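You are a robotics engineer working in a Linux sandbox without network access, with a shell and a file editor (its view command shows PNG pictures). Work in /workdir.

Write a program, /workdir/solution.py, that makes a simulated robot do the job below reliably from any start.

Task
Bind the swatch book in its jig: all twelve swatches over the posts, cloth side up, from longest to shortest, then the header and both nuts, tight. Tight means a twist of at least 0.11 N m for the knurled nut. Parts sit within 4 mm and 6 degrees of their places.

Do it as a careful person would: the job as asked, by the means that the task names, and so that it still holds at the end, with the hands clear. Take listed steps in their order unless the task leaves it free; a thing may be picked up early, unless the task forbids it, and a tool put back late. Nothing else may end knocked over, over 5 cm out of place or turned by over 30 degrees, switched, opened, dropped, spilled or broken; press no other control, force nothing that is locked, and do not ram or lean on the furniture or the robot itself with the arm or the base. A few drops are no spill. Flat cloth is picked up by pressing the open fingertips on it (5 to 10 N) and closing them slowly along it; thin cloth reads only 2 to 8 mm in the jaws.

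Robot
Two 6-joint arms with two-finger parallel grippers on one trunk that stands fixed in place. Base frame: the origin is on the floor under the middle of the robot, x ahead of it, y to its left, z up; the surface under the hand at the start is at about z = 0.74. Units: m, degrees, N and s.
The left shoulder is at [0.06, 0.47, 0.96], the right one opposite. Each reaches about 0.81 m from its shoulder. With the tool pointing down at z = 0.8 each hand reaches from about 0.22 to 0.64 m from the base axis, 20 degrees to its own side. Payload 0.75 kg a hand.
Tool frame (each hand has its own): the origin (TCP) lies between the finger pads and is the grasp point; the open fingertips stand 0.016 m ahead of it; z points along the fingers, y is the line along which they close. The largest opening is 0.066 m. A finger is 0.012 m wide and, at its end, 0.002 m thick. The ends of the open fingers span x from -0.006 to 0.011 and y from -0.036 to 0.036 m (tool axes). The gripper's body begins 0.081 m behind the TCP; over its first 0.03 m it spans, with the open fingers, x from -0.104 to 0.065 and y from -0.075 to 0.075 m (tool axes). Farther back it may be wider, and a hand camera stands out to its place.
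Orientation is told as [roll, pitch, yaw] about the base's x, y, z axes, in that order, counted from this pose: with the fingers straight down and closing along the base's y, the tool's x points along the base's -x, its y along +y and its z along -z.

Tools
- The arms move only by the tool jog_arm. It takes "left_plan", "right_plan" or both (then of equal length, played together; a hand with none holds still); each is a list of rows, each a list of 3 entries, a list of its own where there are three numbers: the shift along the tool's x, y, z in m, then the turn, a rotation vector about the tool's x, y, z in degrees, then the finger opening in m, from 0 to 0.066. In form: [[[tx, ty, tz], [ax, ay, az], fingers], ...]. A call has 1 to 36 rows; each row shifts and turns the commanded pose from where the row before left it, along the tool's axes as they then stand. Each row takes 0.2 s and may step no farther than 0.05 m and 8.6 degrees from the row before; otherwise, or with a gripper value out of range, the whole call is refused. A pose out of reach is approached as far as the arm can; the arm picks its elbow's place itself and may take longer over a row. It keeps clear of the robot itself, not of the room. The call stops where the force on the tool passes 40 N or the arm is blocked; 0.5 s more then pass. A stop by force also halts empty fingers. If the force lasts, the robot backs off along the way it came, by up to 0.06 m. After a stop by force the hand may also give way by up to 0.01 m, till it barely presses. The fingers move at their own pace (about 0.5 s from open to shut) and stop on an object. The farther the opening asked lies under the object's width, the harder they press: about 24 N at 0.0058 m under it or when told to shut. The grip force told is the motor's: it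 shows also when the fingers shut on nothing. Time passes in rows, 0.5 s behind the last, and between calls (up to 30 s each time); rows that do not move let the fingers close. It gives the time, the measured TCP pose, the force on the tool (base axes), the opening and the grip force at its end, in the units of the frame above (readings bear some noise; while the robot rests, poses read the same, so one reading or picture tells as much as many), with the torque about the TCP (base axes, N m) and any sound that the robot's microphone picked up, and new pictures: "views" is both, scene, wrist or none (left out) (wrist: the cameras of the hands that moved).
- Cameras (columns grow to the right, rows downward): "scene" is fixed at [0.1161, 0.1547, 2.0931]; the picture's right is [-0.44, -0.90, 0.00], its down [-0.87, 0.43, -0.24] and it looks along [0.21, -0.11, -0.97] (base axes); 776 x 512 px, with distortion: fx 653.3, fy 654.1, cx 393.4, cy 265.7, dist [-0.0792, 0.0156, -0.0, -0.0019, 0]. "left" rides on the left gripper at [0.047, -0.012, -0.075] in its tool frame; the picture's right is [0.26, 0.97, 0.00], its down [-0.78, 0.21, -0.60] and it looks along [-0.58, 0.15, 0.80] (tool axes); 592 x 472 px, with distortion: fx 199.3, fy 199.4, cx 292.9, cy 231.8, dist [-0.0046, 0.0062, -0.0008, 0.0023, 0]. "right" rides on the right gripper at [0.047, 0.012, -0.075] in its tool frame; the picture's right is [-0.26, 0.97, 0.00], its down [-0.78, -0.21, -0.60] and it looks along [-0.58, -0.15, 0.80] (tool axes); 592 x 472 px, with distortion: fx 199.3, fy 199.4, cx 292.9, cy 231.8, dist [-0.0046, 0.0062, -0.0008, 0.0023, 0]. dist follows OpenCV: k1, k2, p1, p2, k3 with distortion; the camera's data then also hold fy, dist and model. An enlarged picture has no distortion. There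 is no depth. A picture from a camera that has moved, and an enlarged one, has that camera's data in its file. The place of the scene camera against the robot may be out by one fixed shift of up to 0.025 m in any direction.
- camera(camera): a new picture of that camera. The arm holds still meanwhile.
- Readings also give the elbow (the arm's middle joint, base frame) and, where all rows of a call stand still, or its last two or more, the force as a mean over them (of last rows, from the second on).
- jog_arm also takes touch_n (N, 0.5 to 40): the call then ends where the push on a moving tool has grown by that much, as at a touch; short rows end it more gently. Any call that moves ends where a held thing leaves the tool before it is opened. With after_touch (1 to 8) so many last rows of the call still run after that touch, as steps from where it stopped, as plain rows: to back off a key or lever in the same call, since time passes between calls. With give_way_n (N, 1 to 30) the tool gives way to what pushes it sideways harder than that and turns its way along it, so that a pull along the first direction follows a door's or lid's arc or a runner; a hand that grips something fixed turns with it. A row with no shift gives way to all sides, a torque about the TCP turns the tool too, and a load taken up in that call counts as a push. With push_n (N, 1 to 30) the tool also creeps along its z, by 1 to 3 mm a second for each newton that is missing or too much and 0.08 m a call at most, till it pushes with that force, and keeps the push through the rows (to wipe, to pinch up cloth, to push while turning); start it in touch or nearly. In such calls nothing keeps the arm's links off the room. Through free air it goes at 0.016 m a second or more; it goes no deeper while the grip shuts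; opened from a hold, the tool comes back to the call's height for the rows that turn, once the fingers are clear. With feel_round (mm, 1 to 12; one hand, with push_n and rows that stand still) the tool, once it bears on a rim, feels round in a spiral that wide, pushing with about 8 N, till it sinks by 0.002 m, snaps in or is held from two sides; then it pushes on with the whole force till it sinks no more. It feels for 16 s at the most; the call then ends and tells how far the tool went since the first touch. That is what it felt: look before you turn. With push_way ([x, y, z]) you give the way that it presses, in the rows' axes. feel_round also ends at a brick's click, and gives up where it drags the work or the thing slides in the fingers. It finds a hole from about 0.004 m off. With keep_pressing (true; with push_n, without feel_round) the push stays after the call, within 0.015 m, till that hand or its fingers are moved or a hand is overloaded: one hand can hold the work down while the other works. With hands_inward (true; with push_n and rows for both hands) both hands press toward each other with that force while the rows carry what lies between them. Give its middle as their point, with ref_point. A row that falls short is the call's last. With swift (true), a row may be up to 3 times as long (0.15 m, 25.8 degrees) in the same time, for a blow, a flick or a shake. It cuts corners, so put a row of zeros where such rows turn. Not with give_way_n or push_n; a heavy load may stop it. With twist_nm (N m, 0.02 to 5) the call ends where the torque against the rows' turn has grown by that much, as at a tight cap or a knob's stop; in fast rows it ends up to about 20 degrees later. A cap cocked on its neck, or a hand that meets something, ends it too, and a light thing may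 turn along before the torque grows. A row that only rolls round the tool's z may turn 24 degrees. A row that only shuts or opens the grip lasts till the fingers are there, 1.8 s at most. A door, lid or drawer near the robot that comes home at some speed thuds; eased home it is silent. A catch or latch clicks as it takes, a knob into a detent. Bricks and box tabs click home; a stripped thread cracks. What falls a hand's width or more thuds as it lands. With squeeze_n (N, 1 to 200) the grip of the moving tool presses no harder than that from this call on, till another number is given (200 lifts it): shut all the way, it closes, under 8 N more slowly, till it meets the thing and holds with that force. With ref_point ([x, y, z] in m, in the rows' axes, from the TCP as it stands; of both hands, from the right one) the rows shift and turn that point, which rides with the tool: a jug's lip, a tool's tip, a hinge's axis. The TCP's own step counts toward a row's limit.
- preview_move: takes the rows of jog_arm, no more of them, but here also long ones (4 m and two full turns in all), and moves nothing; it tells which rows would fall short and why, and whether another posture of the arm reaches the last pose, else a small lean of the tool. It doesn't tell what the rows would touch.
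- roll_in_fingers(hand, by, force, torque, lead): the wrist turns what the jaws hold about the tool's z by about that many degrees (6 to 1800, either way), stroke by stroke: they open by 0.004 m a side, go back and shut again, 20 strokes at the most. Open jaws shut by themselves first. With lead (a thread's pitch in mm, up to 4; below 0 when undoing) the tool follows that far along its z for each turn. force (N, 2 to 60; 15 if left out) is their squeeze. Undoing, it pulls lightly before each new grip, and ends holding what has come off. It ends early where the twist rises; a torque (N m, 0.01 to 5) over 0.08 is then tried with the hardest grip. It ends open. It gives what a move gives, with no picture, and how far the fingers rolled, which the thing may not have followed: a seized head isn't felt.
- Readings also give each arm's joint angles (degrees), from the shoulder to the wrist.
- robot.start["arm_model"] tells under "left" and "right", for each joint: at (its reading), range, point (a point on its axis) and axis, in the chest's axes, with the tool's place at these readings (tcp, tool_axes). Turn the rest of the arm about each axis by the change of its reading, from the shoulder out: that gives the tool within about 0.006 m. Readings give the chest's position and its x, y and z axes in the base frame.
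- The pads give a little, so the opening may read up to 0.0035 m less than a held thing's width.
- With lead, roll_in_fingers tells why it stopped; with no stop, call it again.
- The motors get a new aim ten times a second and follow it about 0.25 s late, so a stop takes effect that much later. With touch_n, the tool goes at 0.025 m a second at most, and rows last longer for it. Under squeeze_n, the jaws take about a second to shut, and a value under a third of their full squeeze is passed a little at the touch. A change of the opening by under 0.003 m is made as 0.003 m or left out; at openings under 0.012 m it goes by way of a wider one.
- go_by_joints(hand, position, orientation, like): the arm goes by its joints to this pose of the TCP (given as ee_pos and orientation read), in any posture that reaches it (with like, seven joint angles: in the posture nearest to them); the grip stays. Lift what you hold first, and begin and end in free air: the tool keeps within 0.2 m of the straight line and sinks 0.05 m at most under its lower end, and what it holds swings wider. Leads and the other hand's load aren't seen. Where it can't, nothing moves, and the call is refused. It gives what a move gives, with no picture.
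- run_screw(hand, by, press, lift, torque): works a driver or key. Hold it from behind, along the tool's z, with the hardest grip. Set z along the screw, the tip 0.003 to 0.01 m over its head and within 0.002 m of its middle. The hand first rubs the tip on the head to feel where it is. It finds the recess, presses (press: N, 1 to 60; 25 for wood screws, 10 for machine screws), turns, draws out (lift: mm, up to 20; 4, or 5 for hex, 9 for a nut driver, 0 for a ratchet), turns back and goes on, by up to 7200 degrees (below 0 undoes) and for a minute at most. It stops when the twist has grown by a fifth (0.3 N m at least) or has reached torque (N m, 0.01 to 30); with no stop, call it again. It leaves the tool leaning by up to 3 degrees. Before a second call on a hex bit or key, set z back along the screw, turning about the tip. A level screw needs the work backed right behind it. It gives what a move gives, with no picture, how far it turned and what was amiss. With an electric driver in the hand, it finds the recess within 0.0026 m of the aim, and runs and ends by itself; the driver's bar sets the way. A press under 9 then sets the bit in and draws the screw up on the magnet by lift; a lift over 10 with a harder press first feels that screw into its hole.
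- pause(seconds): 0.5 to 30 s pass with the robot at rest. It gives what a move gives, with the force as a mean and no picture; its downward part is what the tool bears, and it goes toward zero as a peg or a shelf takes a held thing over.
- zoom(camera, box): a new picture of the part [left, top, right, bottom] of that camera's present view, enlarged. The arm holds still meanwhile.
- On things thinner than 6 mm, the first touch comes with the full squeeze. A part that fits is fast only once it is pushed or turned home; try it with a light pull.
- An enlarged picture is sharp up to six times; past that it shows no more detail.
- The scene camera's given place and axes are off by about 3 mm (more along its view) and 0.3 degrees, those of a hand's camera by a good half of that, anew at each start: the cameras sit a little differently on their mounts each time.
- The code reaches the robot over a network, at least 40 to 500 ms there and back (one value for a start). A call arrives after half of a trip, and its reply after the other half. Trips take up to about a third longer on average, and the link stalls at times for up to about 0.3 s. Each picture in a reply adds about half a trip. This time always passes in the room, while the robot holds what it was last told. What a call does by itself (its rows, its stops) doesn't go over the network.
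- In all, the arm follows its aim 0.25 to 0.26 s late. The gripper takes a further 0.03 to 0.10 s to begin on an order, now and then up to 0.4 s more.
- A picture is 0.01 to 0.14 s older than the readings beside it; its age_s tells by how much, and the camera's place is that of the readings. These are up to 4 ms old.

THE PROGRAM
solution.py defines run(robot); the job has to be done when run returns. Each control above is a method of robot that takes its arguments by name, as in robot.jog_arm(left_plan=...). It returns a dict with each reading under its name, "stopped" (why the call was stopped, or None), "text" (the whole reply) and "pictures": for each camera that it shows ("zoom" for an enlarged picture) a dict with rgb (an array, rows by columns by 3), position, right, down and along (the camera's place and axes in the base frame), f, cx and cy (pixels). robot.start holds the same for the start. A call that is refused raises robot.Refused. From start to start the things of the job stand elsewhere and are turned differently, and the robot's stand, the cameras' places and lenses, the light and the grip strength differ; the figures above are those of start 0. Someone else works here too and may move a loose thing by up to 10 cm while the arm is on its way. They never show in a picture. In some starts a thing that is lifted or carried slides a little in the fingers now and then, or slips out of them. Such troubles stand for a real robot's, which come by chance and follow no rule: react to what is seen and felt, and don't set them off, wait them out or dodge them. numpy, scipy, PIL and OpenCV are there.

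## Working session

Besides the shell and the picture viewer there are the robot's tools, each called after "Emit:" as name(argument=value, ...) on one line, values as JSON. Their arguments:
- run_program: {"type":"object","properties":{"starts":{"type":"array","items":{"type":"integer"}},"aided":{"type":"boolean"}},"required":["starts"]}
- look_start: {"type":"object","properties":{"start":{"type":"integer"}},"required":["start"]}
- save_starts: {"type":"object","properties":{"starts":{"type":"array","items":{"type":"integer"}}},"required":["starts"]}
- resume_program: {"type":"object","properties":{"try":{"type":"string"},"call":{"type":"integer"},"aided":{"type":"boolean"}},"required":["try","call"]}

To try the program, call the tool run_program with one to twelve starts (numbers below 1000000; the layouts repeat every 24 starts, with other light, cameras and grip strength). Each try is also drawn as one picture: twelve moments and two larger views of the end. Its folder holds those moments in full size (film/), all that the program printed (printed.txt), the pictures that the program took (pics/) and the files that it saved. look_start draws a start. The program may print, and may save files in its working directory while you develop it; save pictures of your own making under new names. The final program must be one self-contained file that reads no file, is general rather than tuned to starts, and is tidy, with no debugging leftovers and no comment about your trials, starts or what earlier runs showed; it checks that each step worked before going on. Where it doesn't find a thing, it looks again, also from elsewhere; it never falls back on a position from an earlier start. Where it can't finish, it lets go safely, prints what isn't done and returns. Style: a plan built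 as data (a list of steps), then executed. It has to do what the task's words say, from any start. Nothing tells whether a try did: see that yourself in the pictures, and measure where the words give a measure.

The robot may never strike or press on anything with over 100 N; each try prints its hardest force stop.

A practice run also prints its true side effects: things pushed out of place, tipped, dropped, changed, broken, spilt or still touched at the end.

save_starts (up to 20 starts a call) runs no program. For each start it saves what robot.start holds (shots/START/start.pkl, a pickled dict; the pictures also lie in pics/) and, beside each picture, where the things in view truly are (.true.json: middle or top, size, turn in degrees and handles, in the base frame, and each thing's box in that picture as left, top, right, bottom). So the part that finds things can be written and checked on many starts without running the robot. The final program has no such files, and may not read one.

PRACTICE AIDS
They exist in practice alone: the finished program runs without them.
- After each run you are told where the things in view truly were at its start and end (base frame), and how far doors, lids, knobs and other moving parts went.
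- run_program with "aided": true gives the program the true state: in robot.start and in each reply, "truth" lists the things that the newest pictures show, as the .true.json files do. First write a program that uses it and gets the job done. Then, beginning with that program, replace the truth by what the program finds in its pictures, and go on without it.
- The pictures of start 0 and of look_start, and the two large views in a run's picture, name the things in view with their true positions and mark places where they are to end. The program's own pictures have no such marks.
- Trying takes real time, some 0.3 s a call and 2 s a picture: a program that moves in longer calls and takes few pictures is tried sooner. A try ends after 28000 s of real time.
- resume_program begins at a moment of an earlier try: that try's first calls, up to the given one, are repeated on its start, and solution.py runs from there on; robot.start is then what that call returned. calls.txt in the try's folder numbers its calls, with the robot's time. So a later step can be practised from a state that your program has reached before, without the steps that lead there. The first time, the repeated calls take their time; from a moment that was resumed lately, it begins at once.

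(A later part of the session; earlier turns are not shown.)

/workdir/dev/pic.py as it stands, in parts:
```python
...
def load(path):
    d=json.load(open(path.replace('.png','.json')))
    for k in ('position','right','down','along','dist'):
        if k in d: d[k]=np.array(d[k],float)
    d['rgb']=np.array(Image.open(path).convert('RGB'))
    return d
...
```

```bash
cd /workdir; cat src/c_arm.py dev/dbg.py dev/t_survey.py
```

```text
# ---------------------------------------------------------------- an arm

JOINTS = [0, 1, 3, 4, 5, 6]
FINGERTIPS = shift(0.0025, 0, 0.016)          # in the frame of the robot's TCP
TIP_HALF = 0.0049
STRETCH = 0.594                               # farthest use of shoulder to wrist
CALIBRATION_DOUBT = np.r_[np.array([0.7, 1, 1, 3, 3, 3]) * DEG,      # joint offsets
                          [0.02, 0.02, 0.01], [0.4 * DEG] * 3,       # base
                          [0.001, 0.001, 0.002], [0.2 * DEG] * 3,    # hand
                          [1.5 * DEG] * 5]                           # sag for each metre of lever
FRICTION = np.array([0.15, 0.85, 0.45, 0.1, 0.22, 0.13]) * DEG      # half the band in which a joint sticks


def finger_edges(opening):
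    edges = []
    for side in (-1, 1):
        near, far = np.array([TIP_HALF, side * opening / 2, 0]), np.array([-TIP_HALF, side * opening / 2, 0])
        inner, outer = np.array([-0.38, side * 0.11, -1]), np.array([0.19, side * 0.47, -1])
        back = near + (0, side * 0.00247, 0)
        edges += [line(near + 0.15 * (far - near), near + 0.85 * (far - near), (0, -side, 0), 10),
                  line(far + 0.002 * inner, far + 0.02 * inner, (0, -side, 0), 12),
                  line(back + 0.002 * outer, back + 0.02 * outer, (1, 0, 0), 12)]
    return np.vstack(edges)


def finger_corners(opening, side):
    y = opening / 2
    corners = [(TIP_HALF, y, 0), (-TIP_HALF, y, 0), (TIP_HALF, y + 0.0025, 0),
               (-0.028, y + 0.0066, -0.06), (0.0163, y + 0.031, -0.06), (0.027, y + 0.0066, -0.06)]
    return np.array(corners) * (1, side, 1)


class Arm:
    """One arm: where its fingertips truly are, and how to get them somewhere in spite of friction."""

    def __init__(self, robot, name):
        self.robot, self.name = robot, name
        self.side = 1 if name == "left" else -1
        model, chest = robot.start["arm_model"][name], np.array(robot.start["chest position"])
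        self.zero = np.array(model["at"])[JOINTS] * DEG
        self.limits = np.array(model["range"])[JOINTS] * DEG
        self.points = np.array(model["point"])[JOINTS] + chest
        self.axes = unit(np.array(model["axis"])[JOINTS])
        self.home = frame(Rotation.from_matrix(np.array(model["tool_axes"]).T).as_matrix(), model["tcp"] + chest)
        self.wrist = apply(inv(self.home @ FINGERTIPS), self.points[4])
        self.errors = np.zeros(len(CALIBRATION_DOUBT))
        self.lens = View(robot.start["pictures"][name])
        self.told_mount = inv(self.home @ FINGERTIPS) @ self.lens.T
        self.mount = self.told_mount
        self.opening = OPEN
        self.read(robot.start)
        self.command = self.tcp
        self.way = np.zeros(6)
        self.lead = np.c_[np.array([0, -1.0, 0.3, 0, -0.3, 0]) * DEG, FRICTION]
        self.lead_doubt = np.array([np.diag([f, 0.3 * f]) ** 2 for f in FRICTION])

    # ---- kinematics

    def chain(self, q):
        """The TCP as the motors would tell it, and its Jacobian."""
        R, p, axes, points = np.eye(3), np.zeros(3), [], []
        for axis, point, angle in zip(self.axes, self.points, q - self.zero):
            axes.append(R @ axis)
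            points.append(R @ point + p)
            R = R @ turn(axis * angle)
            p = points[-1] - R @ point
        T = frame(R, p) @ self.home
        return T, np.c_[np.cross(axes, T[:3, 3] - points), axes].T

    def hand(self, q, errors=None):
        """The true pose of the fingertips at these joint readings."""
        e = self.errors if errors is None else errors
        lever = self.chain(q)[1][2]
        sag = [0, e[18] * lever[1] + e[19] * lever[2], e[20] * lever[2], e[21] * lever[3], e[22] * lever[4], 0]
        base = nudge(shift(*self.points[1]), e[6:12]) @ shift(*-self.points[1])
        return nudge(base @ self.chain(q + e[:6] + sag)[0] @ FINGERTIPS, e[12:18])

    def joints_for_tcp(self, T, q):
        for _ in range(30):
            here, J = self.chain(q)
            miss = np.r_[T[:3, 3] - here[:3, 3], turn_of(T @ inv(here))]
            if abs(miss).max() < 2e-6:
                return q
            step = np.linalg.solve(J.T @ J + 1e-7 * np.eye(6), J.T @ miss)
            q = q + step * min(1.0, 0.3 / abs(step).max())
        raise Trouble("a pose is out of reach")

    def joints_for(self, T, q):
        for _ in range(3):
            q = self.joints_for_tcp(T @ inv(self.hand(q)) @ self.chain(q)[0], q)
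        return q

    def outstretch(self, T):
        """The line from the shoulder to the wrist for a pose of the hand."""
        return apply(T, self.wrist) - self.points[1] - self.errors[6:9]

    def allowed(self, q):
        margin = np.array([3, 3, 22, 3, 3, 4]) * DEG
        return bool(np.all((q > self.limits[:, 0] + margin) & (q < self.limits[:, 1] - margin)) and q[4] > 8 * DEG)

    def posture(self, T):
        """Joint readings that put the hand there, elbow up; None if there are none."""
        span = self.outstretch(T)
        if np.linalg.norm(span) > STRETCH or np.hypot(*span[:2]) < 0.15:
            return None
        azimuth = np.arctan2(span[1], span[0])
        q = np.array([-self.side * azimuth, 20 * DEG, 90 * DEG, 0, 60 * DEG, -self.side * wrap(azimuth - heading(T))])
        try:
            q = self.joints_for(T, q)
        except Trouble:
            return None
        q[5] = wrap(q[5])
        return q if self.allowed(q) else None

    def pulled_in(self, T, spare=0.002):
        """The pose, drawn toward the shoulder as far as the reach demands."""
        span = self.outstretch(T)
        excess = np.hypot(*span[:2]) - np.sqrt((STRETCH - spare) ** 2 - span[2] ** 2)
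        return shift(*(-max(excess, 0) * unit(span[:2]))) @ T

    # ---- readings

    def read(self, reply):
        self.reply = reply
        R = Rotation.from_euler("xyz", reply[self.name + "_orientation"], degrees=True).as_matrix() @ DOWN
        self.tcp = frame(R, reply[self.name + "_ee_pos"])
        self.width = reply[self.name + "_gripper_width"]
        q = np.array(reply[self.name + "_joint angles"])[JOINTS] * DEG
        here, J = self.chain(q)
        weigh = np.diag([1e4] * 3 + [1e3] * 3) ** 2
        miss = np.r_[self.tcp[:3, 3] - here[:3, 3], turn_of(self.tcp @ inv(here))]
        self.q = q + np.linalg.solve(J.T @ weigh @ J + 1e6 * np.eye(6), J.T @ weigh @ miss)

    @property
    def pose(self):
        return self.hand(self.q) @ inv(self.chain(self.q)[0]) @ self.tcp

    def look(self, points=None, T=np.eye(4)):
        """A picture from the hand's camera; enlarged around the points, if any are given."""
        if points is None:
            view = View(self.robot.camera(camera=self.name)["pictures"][self.name])
        else:
            self.lens.T = self.pose @ self.mount
            view = enlarged(self.robot, self.name, self.lens, apply(T, points))
        told = view.T @ inv(self.told_mount) @ inv(FINGERTIPS)
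        view.hand = self.hand(self.q) @ inv(self.chain(self.q)[0]) @ told
        view.T = view.hand @ self.mount
        for side in (-1, 1):
            view.cover(finger_corners(self.width, side), view.hand, margin=2 + view.focal[0] / 200)
        return view

    # ---- motion

    def swing_to(self, T):
        """A free move by the joints, which also makes the commanded pose known."""
        q = self.posture(T)
        if q is None:
            raise Trouble("a pose is out of reach")
        goal = self.chain(q + self.lead[:, 0])[0]
        angles = Rotation.from_matrix(goal[:3, :3] @ DOWN).as_euler("xyz", degrees=True)
        self.read(self.robot.go_by_joints(hand=self.name, position=goal[:3, 3].tolist(), orientation=angles.tolist(),
                                          like=np.insert(q / DEG, 2, 0).tolist()))
        self.command, self.way = goal, np.zeros(6)

    def leg(self, A, B, q, step):
        """Joint readings, a row apart, that take the hand from A to B with the wrist on a straight line."""
        start, end = apply(A, self.wrist), apply(B, self.wrist)
        yaw = wrap(heading(B) - heading(A))
        for spin in (yaw, yaw - np.sign(yaw) * 2 * np.pi):
            rest = turn_of(inv(A) @ level(0, 0, 0, -spin) @ B)
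            count = int(np.ceil(max(np.linalg.norm(B[:3, 3] - A[:3, 3]) / step, np.linalg.norm(end - start) / step,
                                    np.hypot(spin, np.linalg.norm(rest)) / min(7 * DEG, step * 6), 1)))
            path = [q]
            for t in np.arange(1, count + 1) / count:
                R = turn((0, 0, t * spin)) @ A[:3, :3] @ turn(t * rest)
                path.append(self.joints_for(frame(R, start + t * (end - start) - R @ self.wrist), path[-1]))
            if all(self.allowed(p) for p in path[-1:]) and max(abs(p[5]) for p in path) < self.limits[5, 1]:
                return path[1:]
        raise Trouble("the joints do not allow a move")

    def move(self, *poses, step=0.03, free=True):
        """Takes the hand through the poses; free says that nothing should hold it back."""
        path, last = [], self.pose
        for T in poses:
            path += self.leg(last, T, path[-1] if path else self.q, step)
            last = T
        self.follow(path, free)

    def follow(self, path, free=True):
        """Plays joint readings as rows, each led by the lag that friction and sag will cause."""
        before, aims = self.q, []
        stuck_at = self.q.copy()
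        for q in path:
            moving = abs(q - stuck_at) > 0.25 * FRICTION
            self.way = np.where(moving, np.sign(q - stuck_at), self.way if aims else 0)
            stuck_at = np.where(moving, q, stuck_at)
            aims.append(q + self.lead[:, 0] + self.way * self.lead[:, 1])
        self.play([self.chain(q)[0] for q in aims])
        if free:
            self.learn(aims[-1] - self.q, self.q - before)

    def learn(self, lag, travel):
        """Updates, for each joint, the middle and the half width of the band by which it lags."""
        for j in range(6):
            self.lead_doubt[j][0, 0] += (0.1 * FRICTION[j]) ** 2 + min(0.02 * abs(travel[1:5]).max(), FRICTION[j]) ** 2
            expected = self.lead[j, 0] + self.way[j] * self.lead[j, 1]
            if self.way[j] * travel[j] < 0.1 * DEG and self.way[j] * (lag[j] - expected) <= 0 \
                    and abs(lag[j] - self.lead[j, 0]) <= self.lead[j, 1]:
                continue
            sense = np.array([1, self.way[j] or np.sign(lag[j] - self.lead[j, 0])])
            spread = self.lead_doubt[j] @ sense
            gain = spread / (sense @ spread + (0.17 * DEG if j else 0.07 * DEG) ** 2)
            self.lead[j] += gain * (lag[j] - sense @ self.lead[j])
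            self.lead[j, 1] = np.clip(self.lead[j, 1], 0.3 * FRICTION[j], 1.8 * FRICTION[j])
            self.lead_doubt[j] -= np.outer(gain, spread)

    def play(self, commands, **options):
        rows = []
        for T in commands:
            d = gap(self.command, T)
            count = int(max(np.linalg.norm(d[:3]) / 0.048, np.linalg.norm(d[3:]) / (8.4 * DEG))) + 1
            for k in range(count):
                d = gap(self.command, T) / (count - k)
                rows.append([d[:3].tolist(), (d[3:] / DEG).tolist(), self.opening])
                self.command = nudge(self.command, d)
        for first in range(0, len(rows), 36):
            self.read(self.robot.jog_arm(**{self.name + "_plan": rows[first:first + 36]}, **options))
            if self.reply["stopped"] or "out of reach" in self.reply["text"]:
                self.command = self.tcp
                raise Trouble("the arm was stopped: %s" % (self.reply["stopped"] or "out of reach"))

    def grip(self, opening, **options):
        self.opening = opening
        self.play([self.command], **options)

    def settle(self, T, point=(0, 0, 0), across=0.001, height=0.002, tries=5):
        """Brings a point that rides with the hand to its place at this pose; returns what is left."""
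        for attempt in range(tries + 1):
            miss = apply(self.pose, point) - apply(T, point)
            askew = abs(wrap(heading(self.pose) - heading(T))) * HOLE_Y
            if attempt == tries or (np.hypot(*miss[:2]) + askew < across and abs(miss[2]) < height):
                return miss
            self.move(T, step=0.01)


def enlarged(robot, camera, whole, points):
    """An enlarged picture of the part of a camera's view that holds the points."""
    uv = whole.project(points)
    size = np.array([whole.width, whole.height], float)
    low, high = np.clip(uv.min(0), 0, size), np.clip(uv.max(0), 0, size)
    half = size / 2 * np.clip(((high - low) / size).max(), 1 / 6, 0.98)
    middle = np.clip((low + high) / 2, half, size - half)
    box = [int(v) for v in np.r_[middle - half, middle + half]]
    return View(robot.zoom(camera=camera, box=box)["pictures"]["zoom"])


# ---- development only
import pickle, traceback
np.set_printoptions(precision=4, suppress=True, linewidth=200)
LOG = []
class Spy:
    def __init__(s, robot):
        s._r = robot; s.start = robot.start; s.Refused = robot.Refused; s.n = 0; s.pics = 0
    def __getattr__(s, name):
        def call(**k):
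            r = getattr(s._r, name)(**k); s.n += 1
            LOG.append((s.n, name, k, {a: (b if a != 'pictures' else {c: {x: y for x, y in p.items() if x != 'rgb'} for c, p in b.items()}) for a, b in r.items()}))
            if r.get('truth'): s.truth = r['truth']
            return r
        return call
def dump():
    pickle.dump(LOG, open('log.pkl', 'wb'))
def mm(v): return np.round(np.array(v) * 1000, 1)
def show(T): return '%s yaw %.1f tilt %s' % (mm(T[:3, 3]), heading(T) / DEG, np.round(T[:2, 2] / DEG, 1))
def run(robot):
    robot = Spy(robot)
    arms = [Arm(robot, n) for n in ('left', 'right')]
    try:
        for a in arms:
            T = shift(0.02, a.side * 0.22, 0.92) @ pointing(0, -a.side * 90 * DEG)
            print(a.posture(T) / DEG)
            a.swing_to(T); print(show(a.pose), a.q / DEG)
        whole = View(robot.camera(camera='scene')['pictures']['scene'])
        for x in (0.32, 0.62):
            for y in (-0.27, 0.07, 0.41):
                enlarged(robot, 'scene', whole, np.array([[x + i * 0.19, y + j * 0.21, TABLE] for i in (-1, 1) for j in (-1, 1)]))
    finally:
        dump()
```

```bash
cd /workdir; cat dev/vis.py dev/pic.py dev/mont.py dev/calfit.py dev/ba.py; ls runs runs/011_start9 runs/011_start9/pics; nproc; free -g
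```

```text
import numpy as np, cv2
from scipy.spatial.transform import Rotation as Rot
def unit(v):
    v=np.asarray(v,float); return v/np.linalg.norm(v,axis=-1,keepdims=True)
def frame(R=None,p=(0,0,0)):
    T=np.eye(4); T[:3,3]=p
    if R is not None: T[:3,:3]=R
    return T
def turn(v): return Rot.from_rotvec(v).as_matrix()
def flat(x,y,z,yaw): return frame(turn([0,0,yaw]),[x,y,z])
def apply(T,P): return np.asarray(P)@T[:3,:3].T+T[:3,3]
inv=np.linalg.inv
def nudge(T,d): return T@frame(turn(d[3:6]),d[:3])
def diff(A,B):
    D=inv(A)@B
    return np.r_[D[:3,3],Rot.from_matrix(D[:3,:3]).as_rotvec()]
class View:
    def __init__(s,p):
        s.rgb=p['rgb']; s.img=p['rgb'].astype(np.float32)
        s.f=np.array([p['f'],p.get('fy',p['f'])]); s.c=np.array([p['cx'],p['cy']])
        s.dist=np.array(p.get('dist',np.zeros(5)),float)
        s.T=frame(Rot.from_matrix(np.array([p['right'],p['down'],p['along']]).T).as_matrix(),p['position'])
        s.h,s.w=s.rgb.shape[:2]
    def pix(s,C):
        z=np.maximum(C[...,2],1e-3); x=C[...,0]/z; y=C[...,1]/z
        k1,k2,p1,p2,k3=s.dist; r=np.minimum(x*x+y*y,5); g=1+k1*r+k2*r*r+k3*r**3
        return np.stack([x*g+2*p1*x*y+p2*(r+2*x*x), y*g+p1*(r+2*y*y)+2*p2*x*y],-1)*s.f+s.c
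    def project(s,X): return s.pix(apply(inv(s.T),X))
    def inside(s,u,m=2): return (u[...,0]>m)&(u[...,0]<s.w-1-m)&(u[...,1]>m)&(u[...,1]<s.h-1-m)
    def sample(s,u,img=None):
        u=np.asarray(u,np.float32); sh=u.shape[:-1]; u=u.reshape(sh[0],-1,2)
        img=s.img if img is None else img
        return cv2.remap(img,u[...,0],u[...,1],cv2.INTER_LINEAR,borderMode=cv2.BORDER_REPLICATE).reshape(sh+img.shape[2:])
def seg(a,b,out,n):
    a,b=np.array(a,float),np.array(b,float); t=(np.arange(n)+.5)/n
    return np.c_[a+t[:,None]*(b-a),np.tile(unit(b-a),(n,1)),np.tile(out,(n,1))]
def ring(c,r,n,sign):
    a=(np.arange(n)+.5)*2*np.pi/n; e=np.c_[np.cos(a),np.sin(a),0*a]
    return np.c_[np.array(c)+r*e,np.c_[-e[:,1],e[:,0],0*a],sign*e]
def head_edges():
    w=.029;a=.012;b=-.012;m=.002
    return np.vstack([seg([a,-w+m,0],[a,w-m,0],[1,0,0],20),seg([b,-w+m,0],[b,w-m,0],[-1,0,0],20),
      seg([b+m,w,0],[a-m,w,0],[0,1,0],10),seg([b+m,-w,0],[a-m,-w,0],[0,-1,0],10),
      ring([0,.02,0],.00365,12,-1),ring([0,-.02,0],.00365,12,-1)])
def find_edges(v,E,Tc,reach,chan):
    """E in object frame, Tc object->camera"""
    u=v.pix(apply(Tc,E[:,:3])); t=unit(v.pix(apply(Tc,E[:,:3]+1e-4*E[:,3:6]))-u)
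    n=np.c_[-t[:,1],t[:,0]]; n*=np.sign(((v.pix(apply(Tc,E[:,:3]+1e-4*E[:,6:9]))-u)*n).sum(1))[:,None]
    s=np.arange(-reach-2,reach+2.01,.5)
    prof=sum(v.sample(u[:,None]+s[None,:,None]*n[:,None]+k*t[:,None],chan) for k in(-1,0,1))/3
    g=(prof[:,:-2]-prof[:,2:]); g=(g[:,:-2]+2*g[:,1:-1]+g[:,2:])/4; s=s[2:-2]
    k=np.argmax((g*np.exp(-.5*(s/reach)**2))[:,1:-1],1)+1; i=np.arange(len(k))
    a,b,c=g[i,k-1],g[i,k],g[i,k+1]
    off=s[k]+.5*np.clip(.5*(a-c)/np.minimum(a-2*b+c,-1e-6),-1,1)
    ok=v.inside(u,reach)&(b>5)
    return u+off[:,None]*n,n,ok,b
def ortho(v,T,half,res,img=None):
    xs=np.arange(-half[0],half[0],res); ys=np.arange(-half[1],half[1],res)
    G=np.stack(list(np.meshgrid(xs,ys,indexing='ij'))+[np.zeros((len(xs),len(ys)))],-1)
    C=apply(inv(v.T)@T,G); u=v.pix(C)
    return v.sample(u,img),apply(T,G),v.inside(u)&(C[...,2]>0.02)
def find_heads(v,T,half,res=.001):
    chan=v.img.min(2)
    im,G,ok=ortho(v,T,half,res,chan)
    im=cv2.GaussianBlur(im,(0,0),.0008/res)
    r=.0062/res
    ringmin=np.min([np.roll(im,(int(round(r*np.cos(a))),int(round(r*np.sin(a)))),(0,1)) for a in np.arange(8)*np.pi/4],0)
    resp=cv2.GaussianBlur((ringmin-im)/(ringmin+20)*ok,(0,0),.0008/res)
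    pk=np.argwhere((resp==cv2.dilate(resp,np.ones((7,7))))&(resp>.08)&(ringmin>70))
    out=[]
    for i,a in enumerate(pk):
        for b in pk[:i]:
            d=np.linalg.norm(a-b)*res
            if abs(d-.04)>.007: continue
            line=np.array([im[tuple(np.round(a+t*(b-a)).astype(int))] for t in np.linspace(.25,.75,7)])
            lvl=(ringmin[tuple(a)]+ringmin[tuple(b)])/2
            if line.min()<.85*lvl: continue
            A,B=G[tuple(a)],G[tuple(b)]; y=unit(A-B); z=T[:3,2]
            out.append(frame(np.c_[np.cross(y,z),y,z],(A+B)/2))
    return out
def fit(v,E,T0,chan,sig=(.02,.02,.02,.1,.1,.1),reaches=(6,4,3,2,2)):
    Tc=inv(v.T)@T0; P=Tc.copy(); W=1/np.array(sig)
    for reach in reaches:
        m,n,ok,st=find_edges(v,E,Tc,reach,chan)
        for it in range(4):
            res=lambda T:((v.pix(apply(T,E[:,:3]))-m)*n).sum(1)
            r=res(Tc); J=np.array([(res(nudge(Tc,d*1e-5))-r)/1e-5 for d in np.eye(6)]).T
            w=ok/(1+(r/(reach/4))**2)**2/.5**2
            H=J.T@(w[:,None]*J)+np.diag(W**2)
            Tc=nudge(Tc,-np.linalg.solve(H,J.T@(w*r)+W**2*diff(P,Tc)))
    good=ok&(abs(res(Tc))<1)
    return v.T@Tc,good,m,H
import json, numpy as np, cv2
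from PIL import Image
def load(path):
    d=json.load(open(path.replace('.png','.json')))
    for k in ('position','right','down','along','dist'):
        if k in d: d[k]=np.array(d[k],float)
    d['rgb']=np.array(Image.open(path).convert('RGB'))
    return d
def proj(p,X):
    X=np.asarray(X,float); C=(X-p['position'])@np.array([p['right'],p['down'],p['along']]).T
    x=C[...,0]/C[...,2]; y=C[...,1]/C[...,2]
    if 'dist' in p:
        k1,k2,p1,p2,k3=p['dist']; r=x*x+y*y; g=1+k1*r+k2*r*r+k3*r**3
        x,y=x*g+2*p1*x*y+p2*(r+2*x*x), y*g+p1*(r+2*y*y)+2*p2*x*y
    return np.stack([x*p['f']+p['cx'], y*p.get('fy',p['f'])+p['cy']],-1)
def ortho(p,c,yaw,half,res):
    u=np.arange(-half[0],half[0],res)+res/2; v=np.arange(-half[1],half[1],res)+res/2
    U,V=np.meshgrid(u,v); a=np.radians(yaw)
    ex=np.array([np.cos(a),np.sin(a),0]); ey=np.array([np.sin(a),-np.cos(a),0])
    X=np.array(c)+U[...,None]*ex+V[...,None]*ey
    m=proj(p,X).astype(np.float32)
    return cv2.remap(p['rgb'],m[...,0],m[...,1],cv2.INTER_CUBIC)
import sys
from PIL import Image, ImageDraw
def mont(fs, out, cols=2, scale=1.0):
    ims=[Image.open(f).convert('RGB') for f in fs]
    ims=[i.resize((int(i.width*scale),int(i.height*scale)),Image.LANCZOS) for i in ims]
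    w=max(i.width for i in ims); h=max(i.height for i in ims)
    W=Image.new('RGB',(w*cols,h*((len(ims)+cols-1)//cols)))
    for j,i in enumerate(ims):
        ImageDraw.Draw(i).text((3,3),fs[j].split('/')[-1],fill=(255,255,0))
        W.paste(i,((j%cols)*w,(j//cols)*h))
    W.save(out)
if __name__=='__main__':
    mont(sys.argv[3:], '/tmp/m.png', int(sys.argv[1]), float(sys.argv[2]))
import sys; sys.path.insert(0,'/workdir/dev')
from vis import *
from kin import Kin, rpy
import pickle
np.set_printoptions(precision=2, suppress=True, linewidth=220)
for run in sys.argv[1:]:
  s=int(run.split('start')[1]); st=pickle.load(open(f'/workdir/shots/{s}/start.pkl','rb'))
  D=pickle.load(open(run+'/ba.pkl','rb')); LOG=pickle.load(open(run+'/log.pkl','rb'))
  for h in ('left','right'):
    K=Kin(st,h)
    # direction history
    qs=[np.array(st[h+'_joint angles'])[K.idx]]; dirs=[]; play=np.zeros(6)
    for l in LOG:
        if h+'_plan' not in l[2]: continue
        q=np.array(l[3][h+'_joint angles'])[K.idx]; play=np.clip(play+(q-qs[-1])/.15,-1,1); qs.append(q)
        if h in l[3].get('pictures',{}): dirs.append(play.copy())
    d=[x for x in D if x['h']==h]
    rows=[]
    for x,dr in zip(d,dirs):
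        if x['n']<3: continue
        q=np.radians(np.array(x['q'])[K.idx]); p,R,J=K.fk(q,True)
        true=x['true']@inv(x['read'])@x['tool']; e=np.r_[true[:3,3]-x['tool'][:3,3],Rot.from_matrix(true[:3,:3]@x['tool'][:3,:3].T).as_rotvec()]
        Z=np.zeros((3,3)); M=np.block([[R,Z],[Z,R]])
        sh=K.pt[1]; r=p-sh; S=np.array([[0,r[2],-r[1]],[-r[2],0,r[0]],[r[1],-r[0],0]])
        base=np.block([[np.eye(3),S],[Z,np.eye(3)]])
        u=np.cross(J[3:,1],[0,0,1]); 
        cols=dict(off=J,cam=M,base=base,play=J*dr,sag=J*(-J[2])*1.0,
           gain=J*(q-q.mean()*0), sin=np.c_[J*np.sin(q),J*np.cos(q)])
        rows.append((e,cols))
    W=np.r_[[1/.0003]*3,[1/.0015]*3]
    for use in (['off','cam'],['off','cam','play'],['off','cam','play','sag'],['off','cam','play','sag','base'],['off','cam','play','sag','gain'],['off','cam','play','sag','sin']):
        A=np.vstack([W[:,None]*np.hstack([c[k] for k in use]) for e,c in rows]); b=np.concatenate([W*e for e,c in rows])
        pr=np.concatenate([dict(off=[.04]*6,cam=[.002]*3+[.004]*3,base=[.003]*3+[.01]*3,play=[.003]*6,sag=[.03]*6,gain=[.02]*6,sin=[.02]*12)[k] for k in use])
        x=np.linalg.solve(A.T@A+np.diag(1/pr**2),A.T@b); r=(b-A@x).reshape(-1,6)/W
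        print(run[-6:],h,'+'.join(use),'rms mm',r[:,:3].std(0)*1000,'deg',np.degrees(r[:,3:].std(0)))
        if len(use)==5 and use[-1] in('base','gain'):
            o=0
            for k in use:
                n=rows[0][1][k].shape[1]; y=x[o:o+n]; o+=n
                print('      ',k, np.r_[y[:3]*1000,np.degrees(y[3:])] if k in('cam','base') else np.degrees(y))
import sys; sys.path.insert(0,'/workdir/dev')
from pic import load
from vis import *
from kin import Kin, rpy
import json, glob, pickle
from scipy.optimize import least_squares
np.set_printoptions(precision=2, suppress=True, linewidth=200)
run=sys.argv[1]; s=int(run.split('start')[1])
th=[t for t in json.load(open(f'/workdir/shots/{s}/pics/000_scene.true.json'))['things'] if t['name'].endswith('swatch')]
def pose(t):
    T=flat(*t['centre'][:2],.759,np.radians(t['yaw']+90)); return T@frame(None,[t['size'][1]/2-.012,0,0])
P=[pose(t) for t in th]; E=head_edges()
L=[l for l in pickle.load(open(run+'/log.pkl','rb')) if set(l[3].get('pictures',{}))&{'left','right'}]
fs=[f for f in sorted(glob.glob(run+'/pics/*.png')) if '000_' not in f and ('left' in f or 'right' in f)]
assert len(L)==len(fs)
obs=[];views=[]
for k,f in enumerate(fs):
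    v=View(load(f)); views.append(v); chan=v.img.min(2)
    c=v.T[:3,3]+v.T[:3,2]*0.1
    for H in find_heads(v,flat(c[0],c[1],.759,0),(.25,.25)):
        d=[np.linalg.norm(H[:3,3]-p[:3,3]) for p in P]; j=int(np.argmin(d))
        if d[j]>.04: continue
        if H[:3,0]@P[j][:3,0]<0: H=H@flat(0,0,0,np.pi)
        T,good,m,_=fit(v,E,H,chan,sig=(.02,.02,.02,.05,.05,.1))
        if good.mean()>.75: obs.append((k,j,good,m,T))
print(len(obs),'obs')
cams=[v.T.copy() for v in views]; sw=[p.copy() for p in P]
def resid(o,C,S):
    k,j,good,m,_=o; v=views[k]; Tc=inv(C)@S; e=E[good]
    u=v.pix(apply(Tc,e[:,:3])); t=unit(v.pix(apply(Tc,e[:,:3]+1e-4*e[:,3:6]))-u)
    return (u-m[good])[:,0]*t[:,1]-(u-m[good])[:,1]*t[:,0]
nc=len(cams);N=6*nc+3*12; B3=np.eye(6)[[0,1,5]]
for it in range(8):
    H=np.zeros((N,N));g=np.zeros(N);rs=[]
    for o in obs:
        k,j=o[:2]; r=resid(o,cams[k],sw[j]); rs.append(r)
        J=np.array([(resid(o,nudge(cams[k],d*1e-6),sw[j])-r)/1e-6 for d in np.eye(6)]+[(resid(o,cams[k],nudge(sw[j],d*1e-6))-r)/1e-6 for d in B3]).T
        w=1/(1+(r/(0.5 if it>2 else 10))**2)/.09
        ix=np.r_[6*k+np.arange(6),6*nc+3*j+np.arange(3)]
        H[np.ix_(ix,ix)]+=J.T@(w[:,None]*J); g[ix]+=J.T@(w*r)
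    for j in range(12):
        ix=6*nc+3*j+np.arange(3); w=1/np.array([.0004,.0004,.006])**2
        H[ix,ix]+=w; g[ix]+=w*(B3@diff(P[j],sw[j]))
    H+=np.eye(N)*100
    d=-np.linalg.solve(H,g)
    cams=[nudge(c,d[6*k:6*k+6]) for k,c in enumerate(cams)]; sw=[nudge(c,d[6*nc+3*j:6*nc+3*j+3]@B3) for j,c in enumerate(sw)]
print('rms px',np.sqrt(np.mean(np.concatenate(rs)**2)))
out=[]
for k,l in enumerate(L):
    h='left' if 'left' in fs[k].split('/')[-1] else 'right'; r=l[3]
    tool=frame(rpy(*r[h+'_orientation']),r[h+'_ee_pos']); X=inv(views[k].T)@tool
    true=cams[k]@X; n=sum(o[0]==k for o in obs)
    out.append(dict(h=h,n=n,read=views[k].T,true=cams[k],tool=tool,q=r[h+'_joint angles'],H=H[6*k:6*k+6,6*k:6*k+6]))
    print(k,h[0],n,np.array(r[h+'_joint angles'])[[0,1,3,4,5,6]],'dp',(true[:3,3]-tool[:3,3])*1000,'dr',np.degrees(Rot.from_matrix(true[:3,:3]@tool[:3,:3].T).as_rotvec()))
pickle.dump(out,open(run+'/ba.pkl','wb'))
runs:
003_start1
004_start1
005_start1
006_start1
007_start0
007_start6
008_start0
009_start0
010_start17
010_start4
011_start10
011_start20
011_start25
011_start3
011_start32
011_start38
011_start42
011_start9

runs/011_start9:
calls.txt
film
film.png
log.pkl
pics
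printed.txt
solution.py

runs/011_start9/pics:
000_left.json
000_left.png
000_right.json
000_right.png
000_scene.json
000_scene.png
003_scene.json
003_scene.png
004_zoom.json
004_zoom.png
005_zoom.json
005_zoom.png
006_zoom.json
006_zoom.png
007_zoom.json
007_zoom.png
008_zoom.json
008_zoom.png
009_zoom.json
009_zoom.png
2
               total        used        free      shared  buff/cache   available
Mem:               3           0           3           0           0           3
Swap:              0           0           0
```

View /workdir/runs/011_start9/pics/003_scene.png

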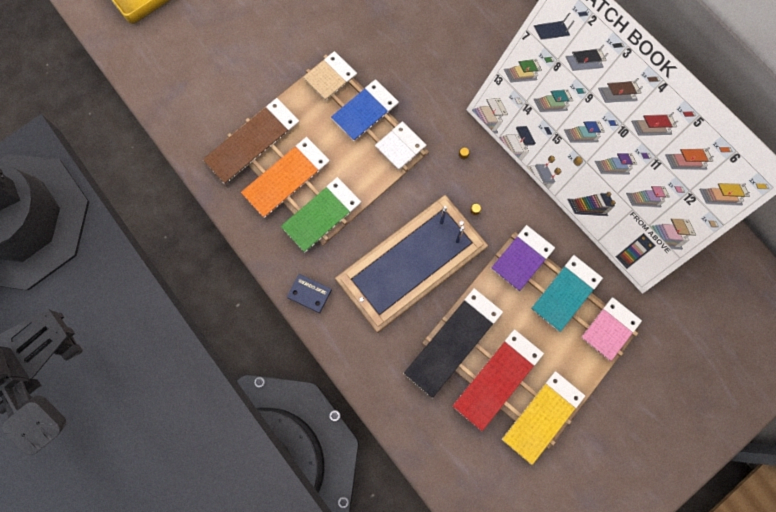

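```bash
cd /workdir; ls runs/003_start1/pics runs/005_start1/pics | tr '\n' ' '; python3 -c "
import json
d=json.load(open('shots/9/pics/000_scene.true.json'))
print(d.keys())
for t in d['things']: print({k:v for k,v in t.items() if k!='box'})
"
```

```text
runs/003_start1/pics: 000_left.json 000_left.png 000_right.json 000_right.png 000_scene.json 000_scene.png 001_zoom.json 001_zoom.png 002_zoom.json 002_zoom.png 003_zoom.json 003_zoom.png 004_zoom.json 004_zoom.png 005_zoom.json 005_zoom.png 006_zoom.json 006_zoom.png 007_zoom.json 007_zoom.png  runs/005_start1/pics: 000_left.json 000_left.png 000_right.json 000_right.png 000_scene.json 000_scene.png 001_right.json 001_right.png 003_right.json 003_right.png 004_left.json 004_left.png 004_scene.json 004_scene.png 005_zoom.json 005_zoom.png 006_left.json 006_left.png 007_zoom.json 007_zoom.png dict_keys(['time_s', 'things'])
{'name': 'black swatch', 'centre': [0.471, -0.07, 0.756], 'size': [0.058, 0.172, 0.005], 'yaw': -78.0, 'tilt': 0, 'foot_top_z': [0.754, 0.759]}
{'name': 'brown swatch', 'centre': [0.419, 0.395, 0.756], 'size': [0.058, 0.162, 0.005], 'yaw': -85.0, 'tilt': 0, 'foot_top_z': [0.754, 0.759]}
{'name': 'red swatch', 'centre': [0.489, -0.157, 0.756], 'size': [0.058, 0.152, 0.005], 'yaw': -78.0, 'tilt': 0, 'foot_top_z': [0.754, 0.759]}
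{'name': 'orange swatch', 'centre': [0.427, 0.308, 0.756], 'size': [0.058, 0.142, 0.005], 'yaw': -85.0, 'tilt': 0, 'foot_top_z': [0.754, 0.759]}
{'name': 'yellow swatch', 'centre': [0.507, -0.243, 0.756], 'size': [0.058, 0.132, 0.005], 'yaw': -78.0, 'tilt': 0, 'foot_top_z': [0.754, 0.759]}
{'name': 'green swatch', 'centre': [0.434, 0.22, 0.756], 'size': [0.058, 0.122, 0.005], 'yaw': -85.0, 'tilt': 0, 'foot_top_z': [0.754, 0.759]}
{'name': 'teal swatch', 'centre': [0.661, -0.122, 0.756], 'size': [0.058, 0.112, 0.005], 'yaw': -78.0, 'tilt': 0, 'foot_top_z': [0.754, 0.759]}
{'name': 'blue swatch', 'centre': [0.601, 0.322, 0.756], 'size': [0.058, 0.102, 0.005], 'yaw': -85.0, 'tilt': 0, 'foot_top_z': [0.754, 0.759]}
{'name': 'purple swatch', 'centre': [0.643, -0.035, 0.756], 'size': [0.058, 0.092, 0.005], 'yaw': -78.0, 'tilt': 0, 'foot_top_z': [0.754, 0.759]}
{'name': 'pink swatch', 'centre': [0.678, -0.208, 0.756], 'size': [0.058, 0.082, 0.005], 'yaw': -78.0, 'tilt': 0, 'foot_top_z': [0.754, 0.759]}
{'name': 'beige swatch', 'centre': [0.594, 0.41, 0.756], 'size': [0.058, 0.072, 0.005], 'yaw': -85.0, 'tilt': 0, 'foot_top_z': [0.754, 0.759]}
{'name': 'white swatch', 'centre': [0.609, 0.235, 0.756], 'size': [0.058, 0.062, 0.005], 'yaw': -85.0, 'tilt': 0, 'foot_top_z': [0.754, 0.759]}
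{'name': 'book header', 'centre': [0.343, 0.13, 0.745], 'size': [0.058, 0.042, 0.01], 'yaw': 117.0, 'tilt': 0, 'foot_top_z': [0.74, 0.75]}
{'name': 'knurled nut', 'centre': [0.685, 0.161, 0.748], 'size': [0.017, 0.016, 0.016], 'yaw': 55.0, 'tilt': 0, 'foot_top_z': [0.74, 0.756]}
{'name': 'knurled nut', 'centre': [0.638, 0.074, 0.748], 'size': [0.017, 0.016, 0.016], 'yaw': -107.0, 'tilt': 0, 'foot_top_z': [0.74, 0.756]}
{'name': 'swatch book back', 'centre': [0.502, 0.07, 0.791], 'size': [0.072, 0.188, 0.084], 'yaw': -90.0, 'tilt': 0, 'foot_top_z': [0.749, 0.833]}
```

```bash
cd /workdir; python3 dev/mont.py 2 1 runs/011_start9/pics/005_zoom.png runs/011_start9/pics/008_zoom.png runs/011_start9/pics/007_zoom.png runs/011_start9/pics/009_zoom.png
```

```text
(no output)
```

View /tmp/m.png

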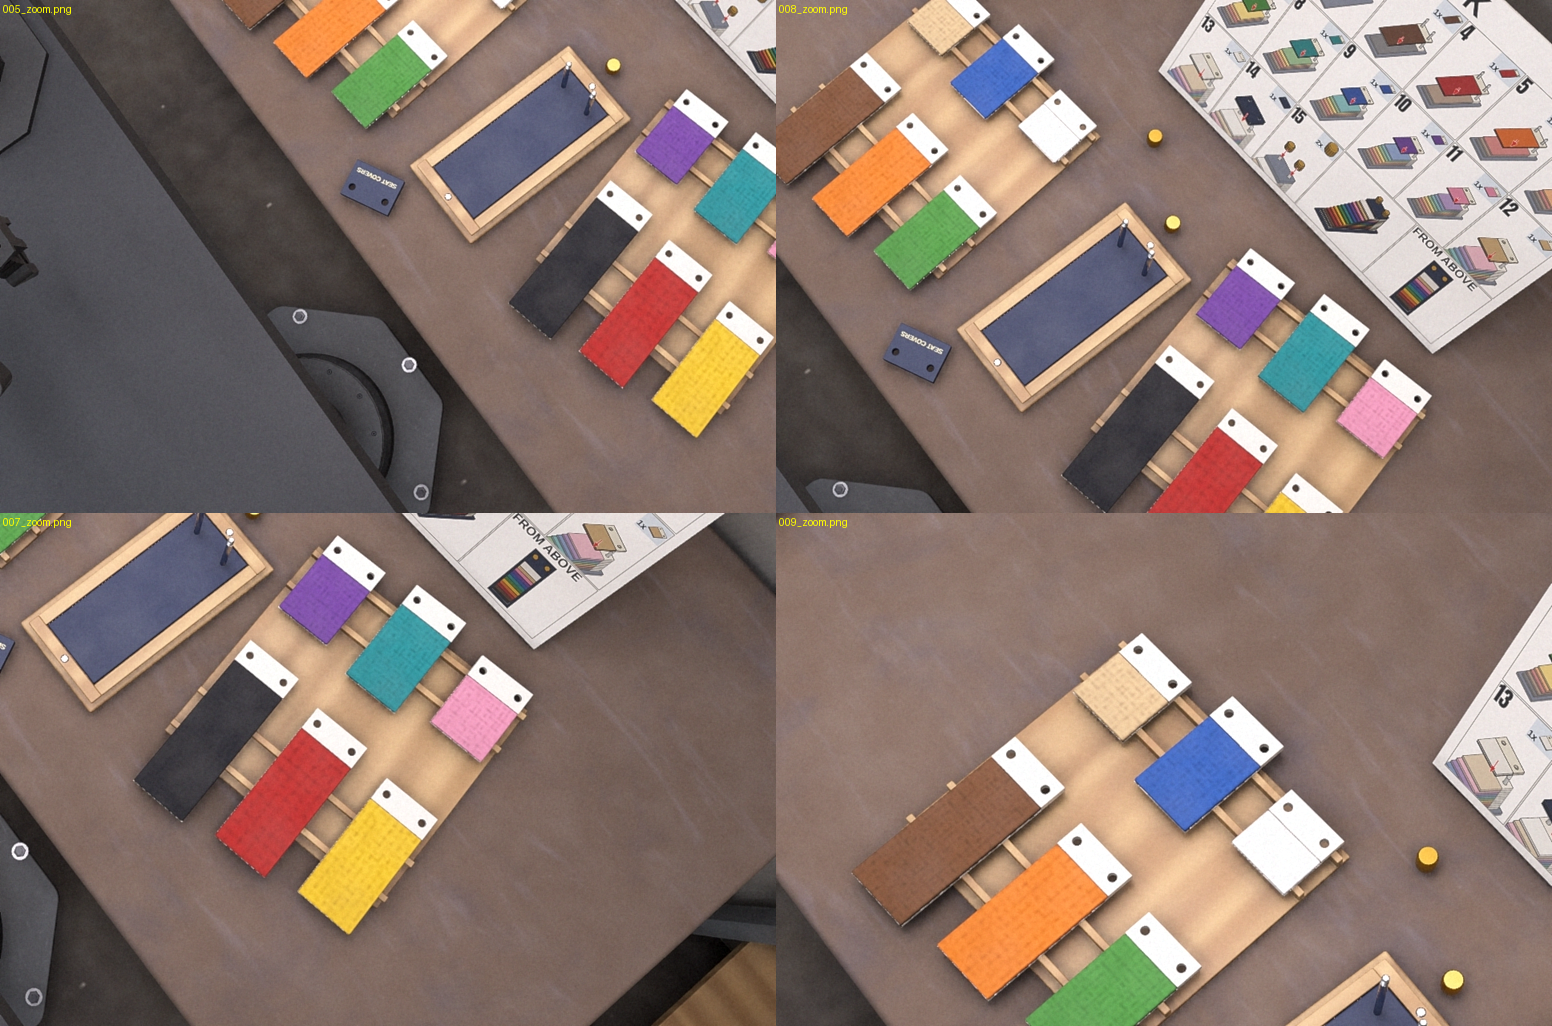

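```bash
cd /workdir; python3 dev/mont.py 2 1 runs/005_start1/pics/004_left.png runs/005_start1/pics/005_zoom.png runs/005_start1/pics/006_left.png runs/005_start1/pics/007_zoom.png; python3 - <<'E'
import json,numpy as np
for s in range(24):
    d=json.load(open(f'/workdir/shots/{s}/pics/000_scene.true.json'))['things']
    g=lambda n:[t for t in d if n in t['name']]
    b=g('back')
    print(s,'jig',b[0]['centre'][:2] if b else None,'hdr',[(t['centre'][:2],t['yaw']) for t in g('header')],'nuts',[t['centre'][:2] for t in g('nut')],'blk',[(t['centre'][:2],t['yaw']) for t in g('black')],'grn',[(t['centre'][:2],t['yaw']) for t in g('green')], [t['name'] for t in d if not any(k in t['name'] for k in('swatch','header','nut'))])
E
```

```text
0 jig None hdr [([0.63, -0.1], -56.0)] nuts [[0.633, 0.242], [0.617, 0.023]] blk [([0.356, -0.136], -88.0)] grn [([0.384, 0.166], -85.0)] ['ribbed board']
1 jig None hdr [([0.242, 0.123], -149.0)] nuts [[0.298, 0.056], [0.623, 0.375]] blk [([0.346, -0.02], -89.0)] grn [([0.329, 0.257], -101.0)] ['ribbed board']
2 jig None hdr [([0.314, 0.065], -88.0)] nuts [[0.639, -0.028], [0.645, 0.076]] blk [([0.35, -0.115], -92.0)] grn [([0.382, 0.171], -84.0)] ['ribbed board']
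3 jig None hdr [([0.292, 0.124], -144.0)] nuts [[0.664, -0.113], [0.614, 0.091]] blk [([0.361, -0.116], -69.0)] grn [([0.375, 0.197], -92.0)] ['ribbed board']
4 jig None hdr [([0.241, 0.098], -47.0)] nuts [[0.607, -0.039], [0.56, 0.098]] blk [([0.334, -0.014], -83.0)] grn [([0.342, 0.275], -87.0)] ['ribbed board']
5 jig None hdr [([0.309, 0.069], 103.0)] nuts [[0.647, -0.117], [0.627, 0.12]] blk [([0.395, -0.122], -93.0)] grn [([0.391, 0.168], -76.0)] ['ribbed board']
6 jig [0.452, 0.07] hdr [([0.303, 0.038], 132.0)] nuts [[0.574, 0.019], [0.613, 0.037]] blk [([0.372, -0.071], -100.0)] grn [([0.411, 0.22], -75.0)] []
7 jig None hdr [([0.294, 0.011], 99.0)] nuts [[0.669, 0.357], [0.662, -0.212]] blk [([0.373, -0.095], -102.0)] grn [([0.36, 0.157], -84.0)] ['ribbed board']
8 jig None hdr [([0.292, 0.177], 91.0)] nuts [[0.665, 0.152], [0.494, 0.047]] blk [([0.384, -0.176], -107.0)] grn [([0.407, 0.12], -86.0)] ['ribbed board']
9 jig [0.502, 0.07] hdr [([0.343, 0.13], 117.0)] nuts [[0.685, 0.161], [0.638, 0.074]] blk [([0.471, -0.07], -78.0)] grn [([0.434, 0.22], -85.0)] []
10 jig None hdr [([0.36, 0.113], -110.0)] nuts [[0.625, 0.085], [0.724, -0.189]] blk [([0.407, -0.072], -80.0)] grn [([0.443, 0.212], -76.0)] ['ribbed board']
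11 jig [0.452, 0.12] hdr [([0.291, 0.154], -87.0)] nuts [[0.654, 0.24], [0.642, -0.075]] blk [([0.383, -0.01], -106.0)] grn [([0.377, 0.263], -82.0)] []
12 jig None hdr [([0.287, 0.128], 84.0)] nuts [[0.612, 0.0], [0.687, -0.106]] blk [([0.362, -0.074], -100.0)] grn [([0.364, 0.217], -89.0)] ['ribbed board']
13 jig [0.452, 0.02] hdr [([0.279, 0.114], 113.0)] nuts [[0.677, -0.223], [0.639, -0.169]] blk [([0.355, -0.102], -86.0)] grn [([0.402, 0.178], -95.0)] []
14 jig None hdr [([0.277, 0.047], -137.0)] nuts [[0.663, -0.07], [0.647, -0.265]] blk [([0.376, -0.158], -88.0)] grn [([0.396, 0.097], -99.0)] ['ribbed board']
15 jig None hdr [([0.303, 0.19], 144.0)] nuts [[0.598, 0.058], [0.559, 0.189]] blk [([0.413, -0.019], -109.0)] grn [([0.418, 0.257], -85.0)] ['ribbed board']
16 jig [0.452, 0.02] hdr [([0.298, 0.006], -165.0)] nuts [[0.638, -0.202], [0.628, 0.198]] blk [([0.35, -0.125], -88.0)] grn [([0.336, 0.181], -110.0)] []
17 jig [0.502, 0.12] hdr [([0.657, 0.172], -110.0)] nuts [[0.679, 0.091], [0.58, 0.198]] blk [([0.424, -0.063], -72.0)] grn [([0.442, 0.269], -77.0)] []
18 jig [0.402, -0.03] hdr [([0.241, -0.021], 85.0)] nuts [[0.566, 0.027], [0.532, -0.023]] blk [([0.344, -0.184], -83.0)] grn [([0.34, 0.135], -100.0)] []
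19 jig [0.402, 0.07] hdr [([0.248, 0.03], -178.0)] nuts [[0.598, -0.046], [0.549, 0.058]] blk [([0.341, -0.068], -89.0)] grn [([0.333, 0.196], -98.0)] []
20 jig None hdr [([0.301, 0.004], -25.0)] nuts [[0.603, -0.096], [0.623, -0.239]] blk [([0.35, -0.107], -84.0)] grn [([0.358, 0.205], -103.0)] ['ribbed board']
21 jig [0.452, 0.07] hdr [([0.294, 0.031], 174.0)] nuts [[0.577, 0.1], [0.664, -0.144]] blk [([0.367, -0.049], -95.0)] grn [([0.379, 0.225], -88.0)] []
22 jig None hdr [([0.355, 0.125], 124.0)] nuts [[0.715, -0.214], [0.653, 0.107]] blk [([0.397, -0.08], -87.0)] grn [([0.445, 0.225], -96.0)] ['ribbed board']
23 jig None hdr [([0.358, 0.148], 76.0)] nuts [[0.559, 0.519], [0.632, 0.049]] blk [([0.431, -0.021], -88.0)] grn [([0.403, 0.278], -93.0)] ['ribbed board']
```

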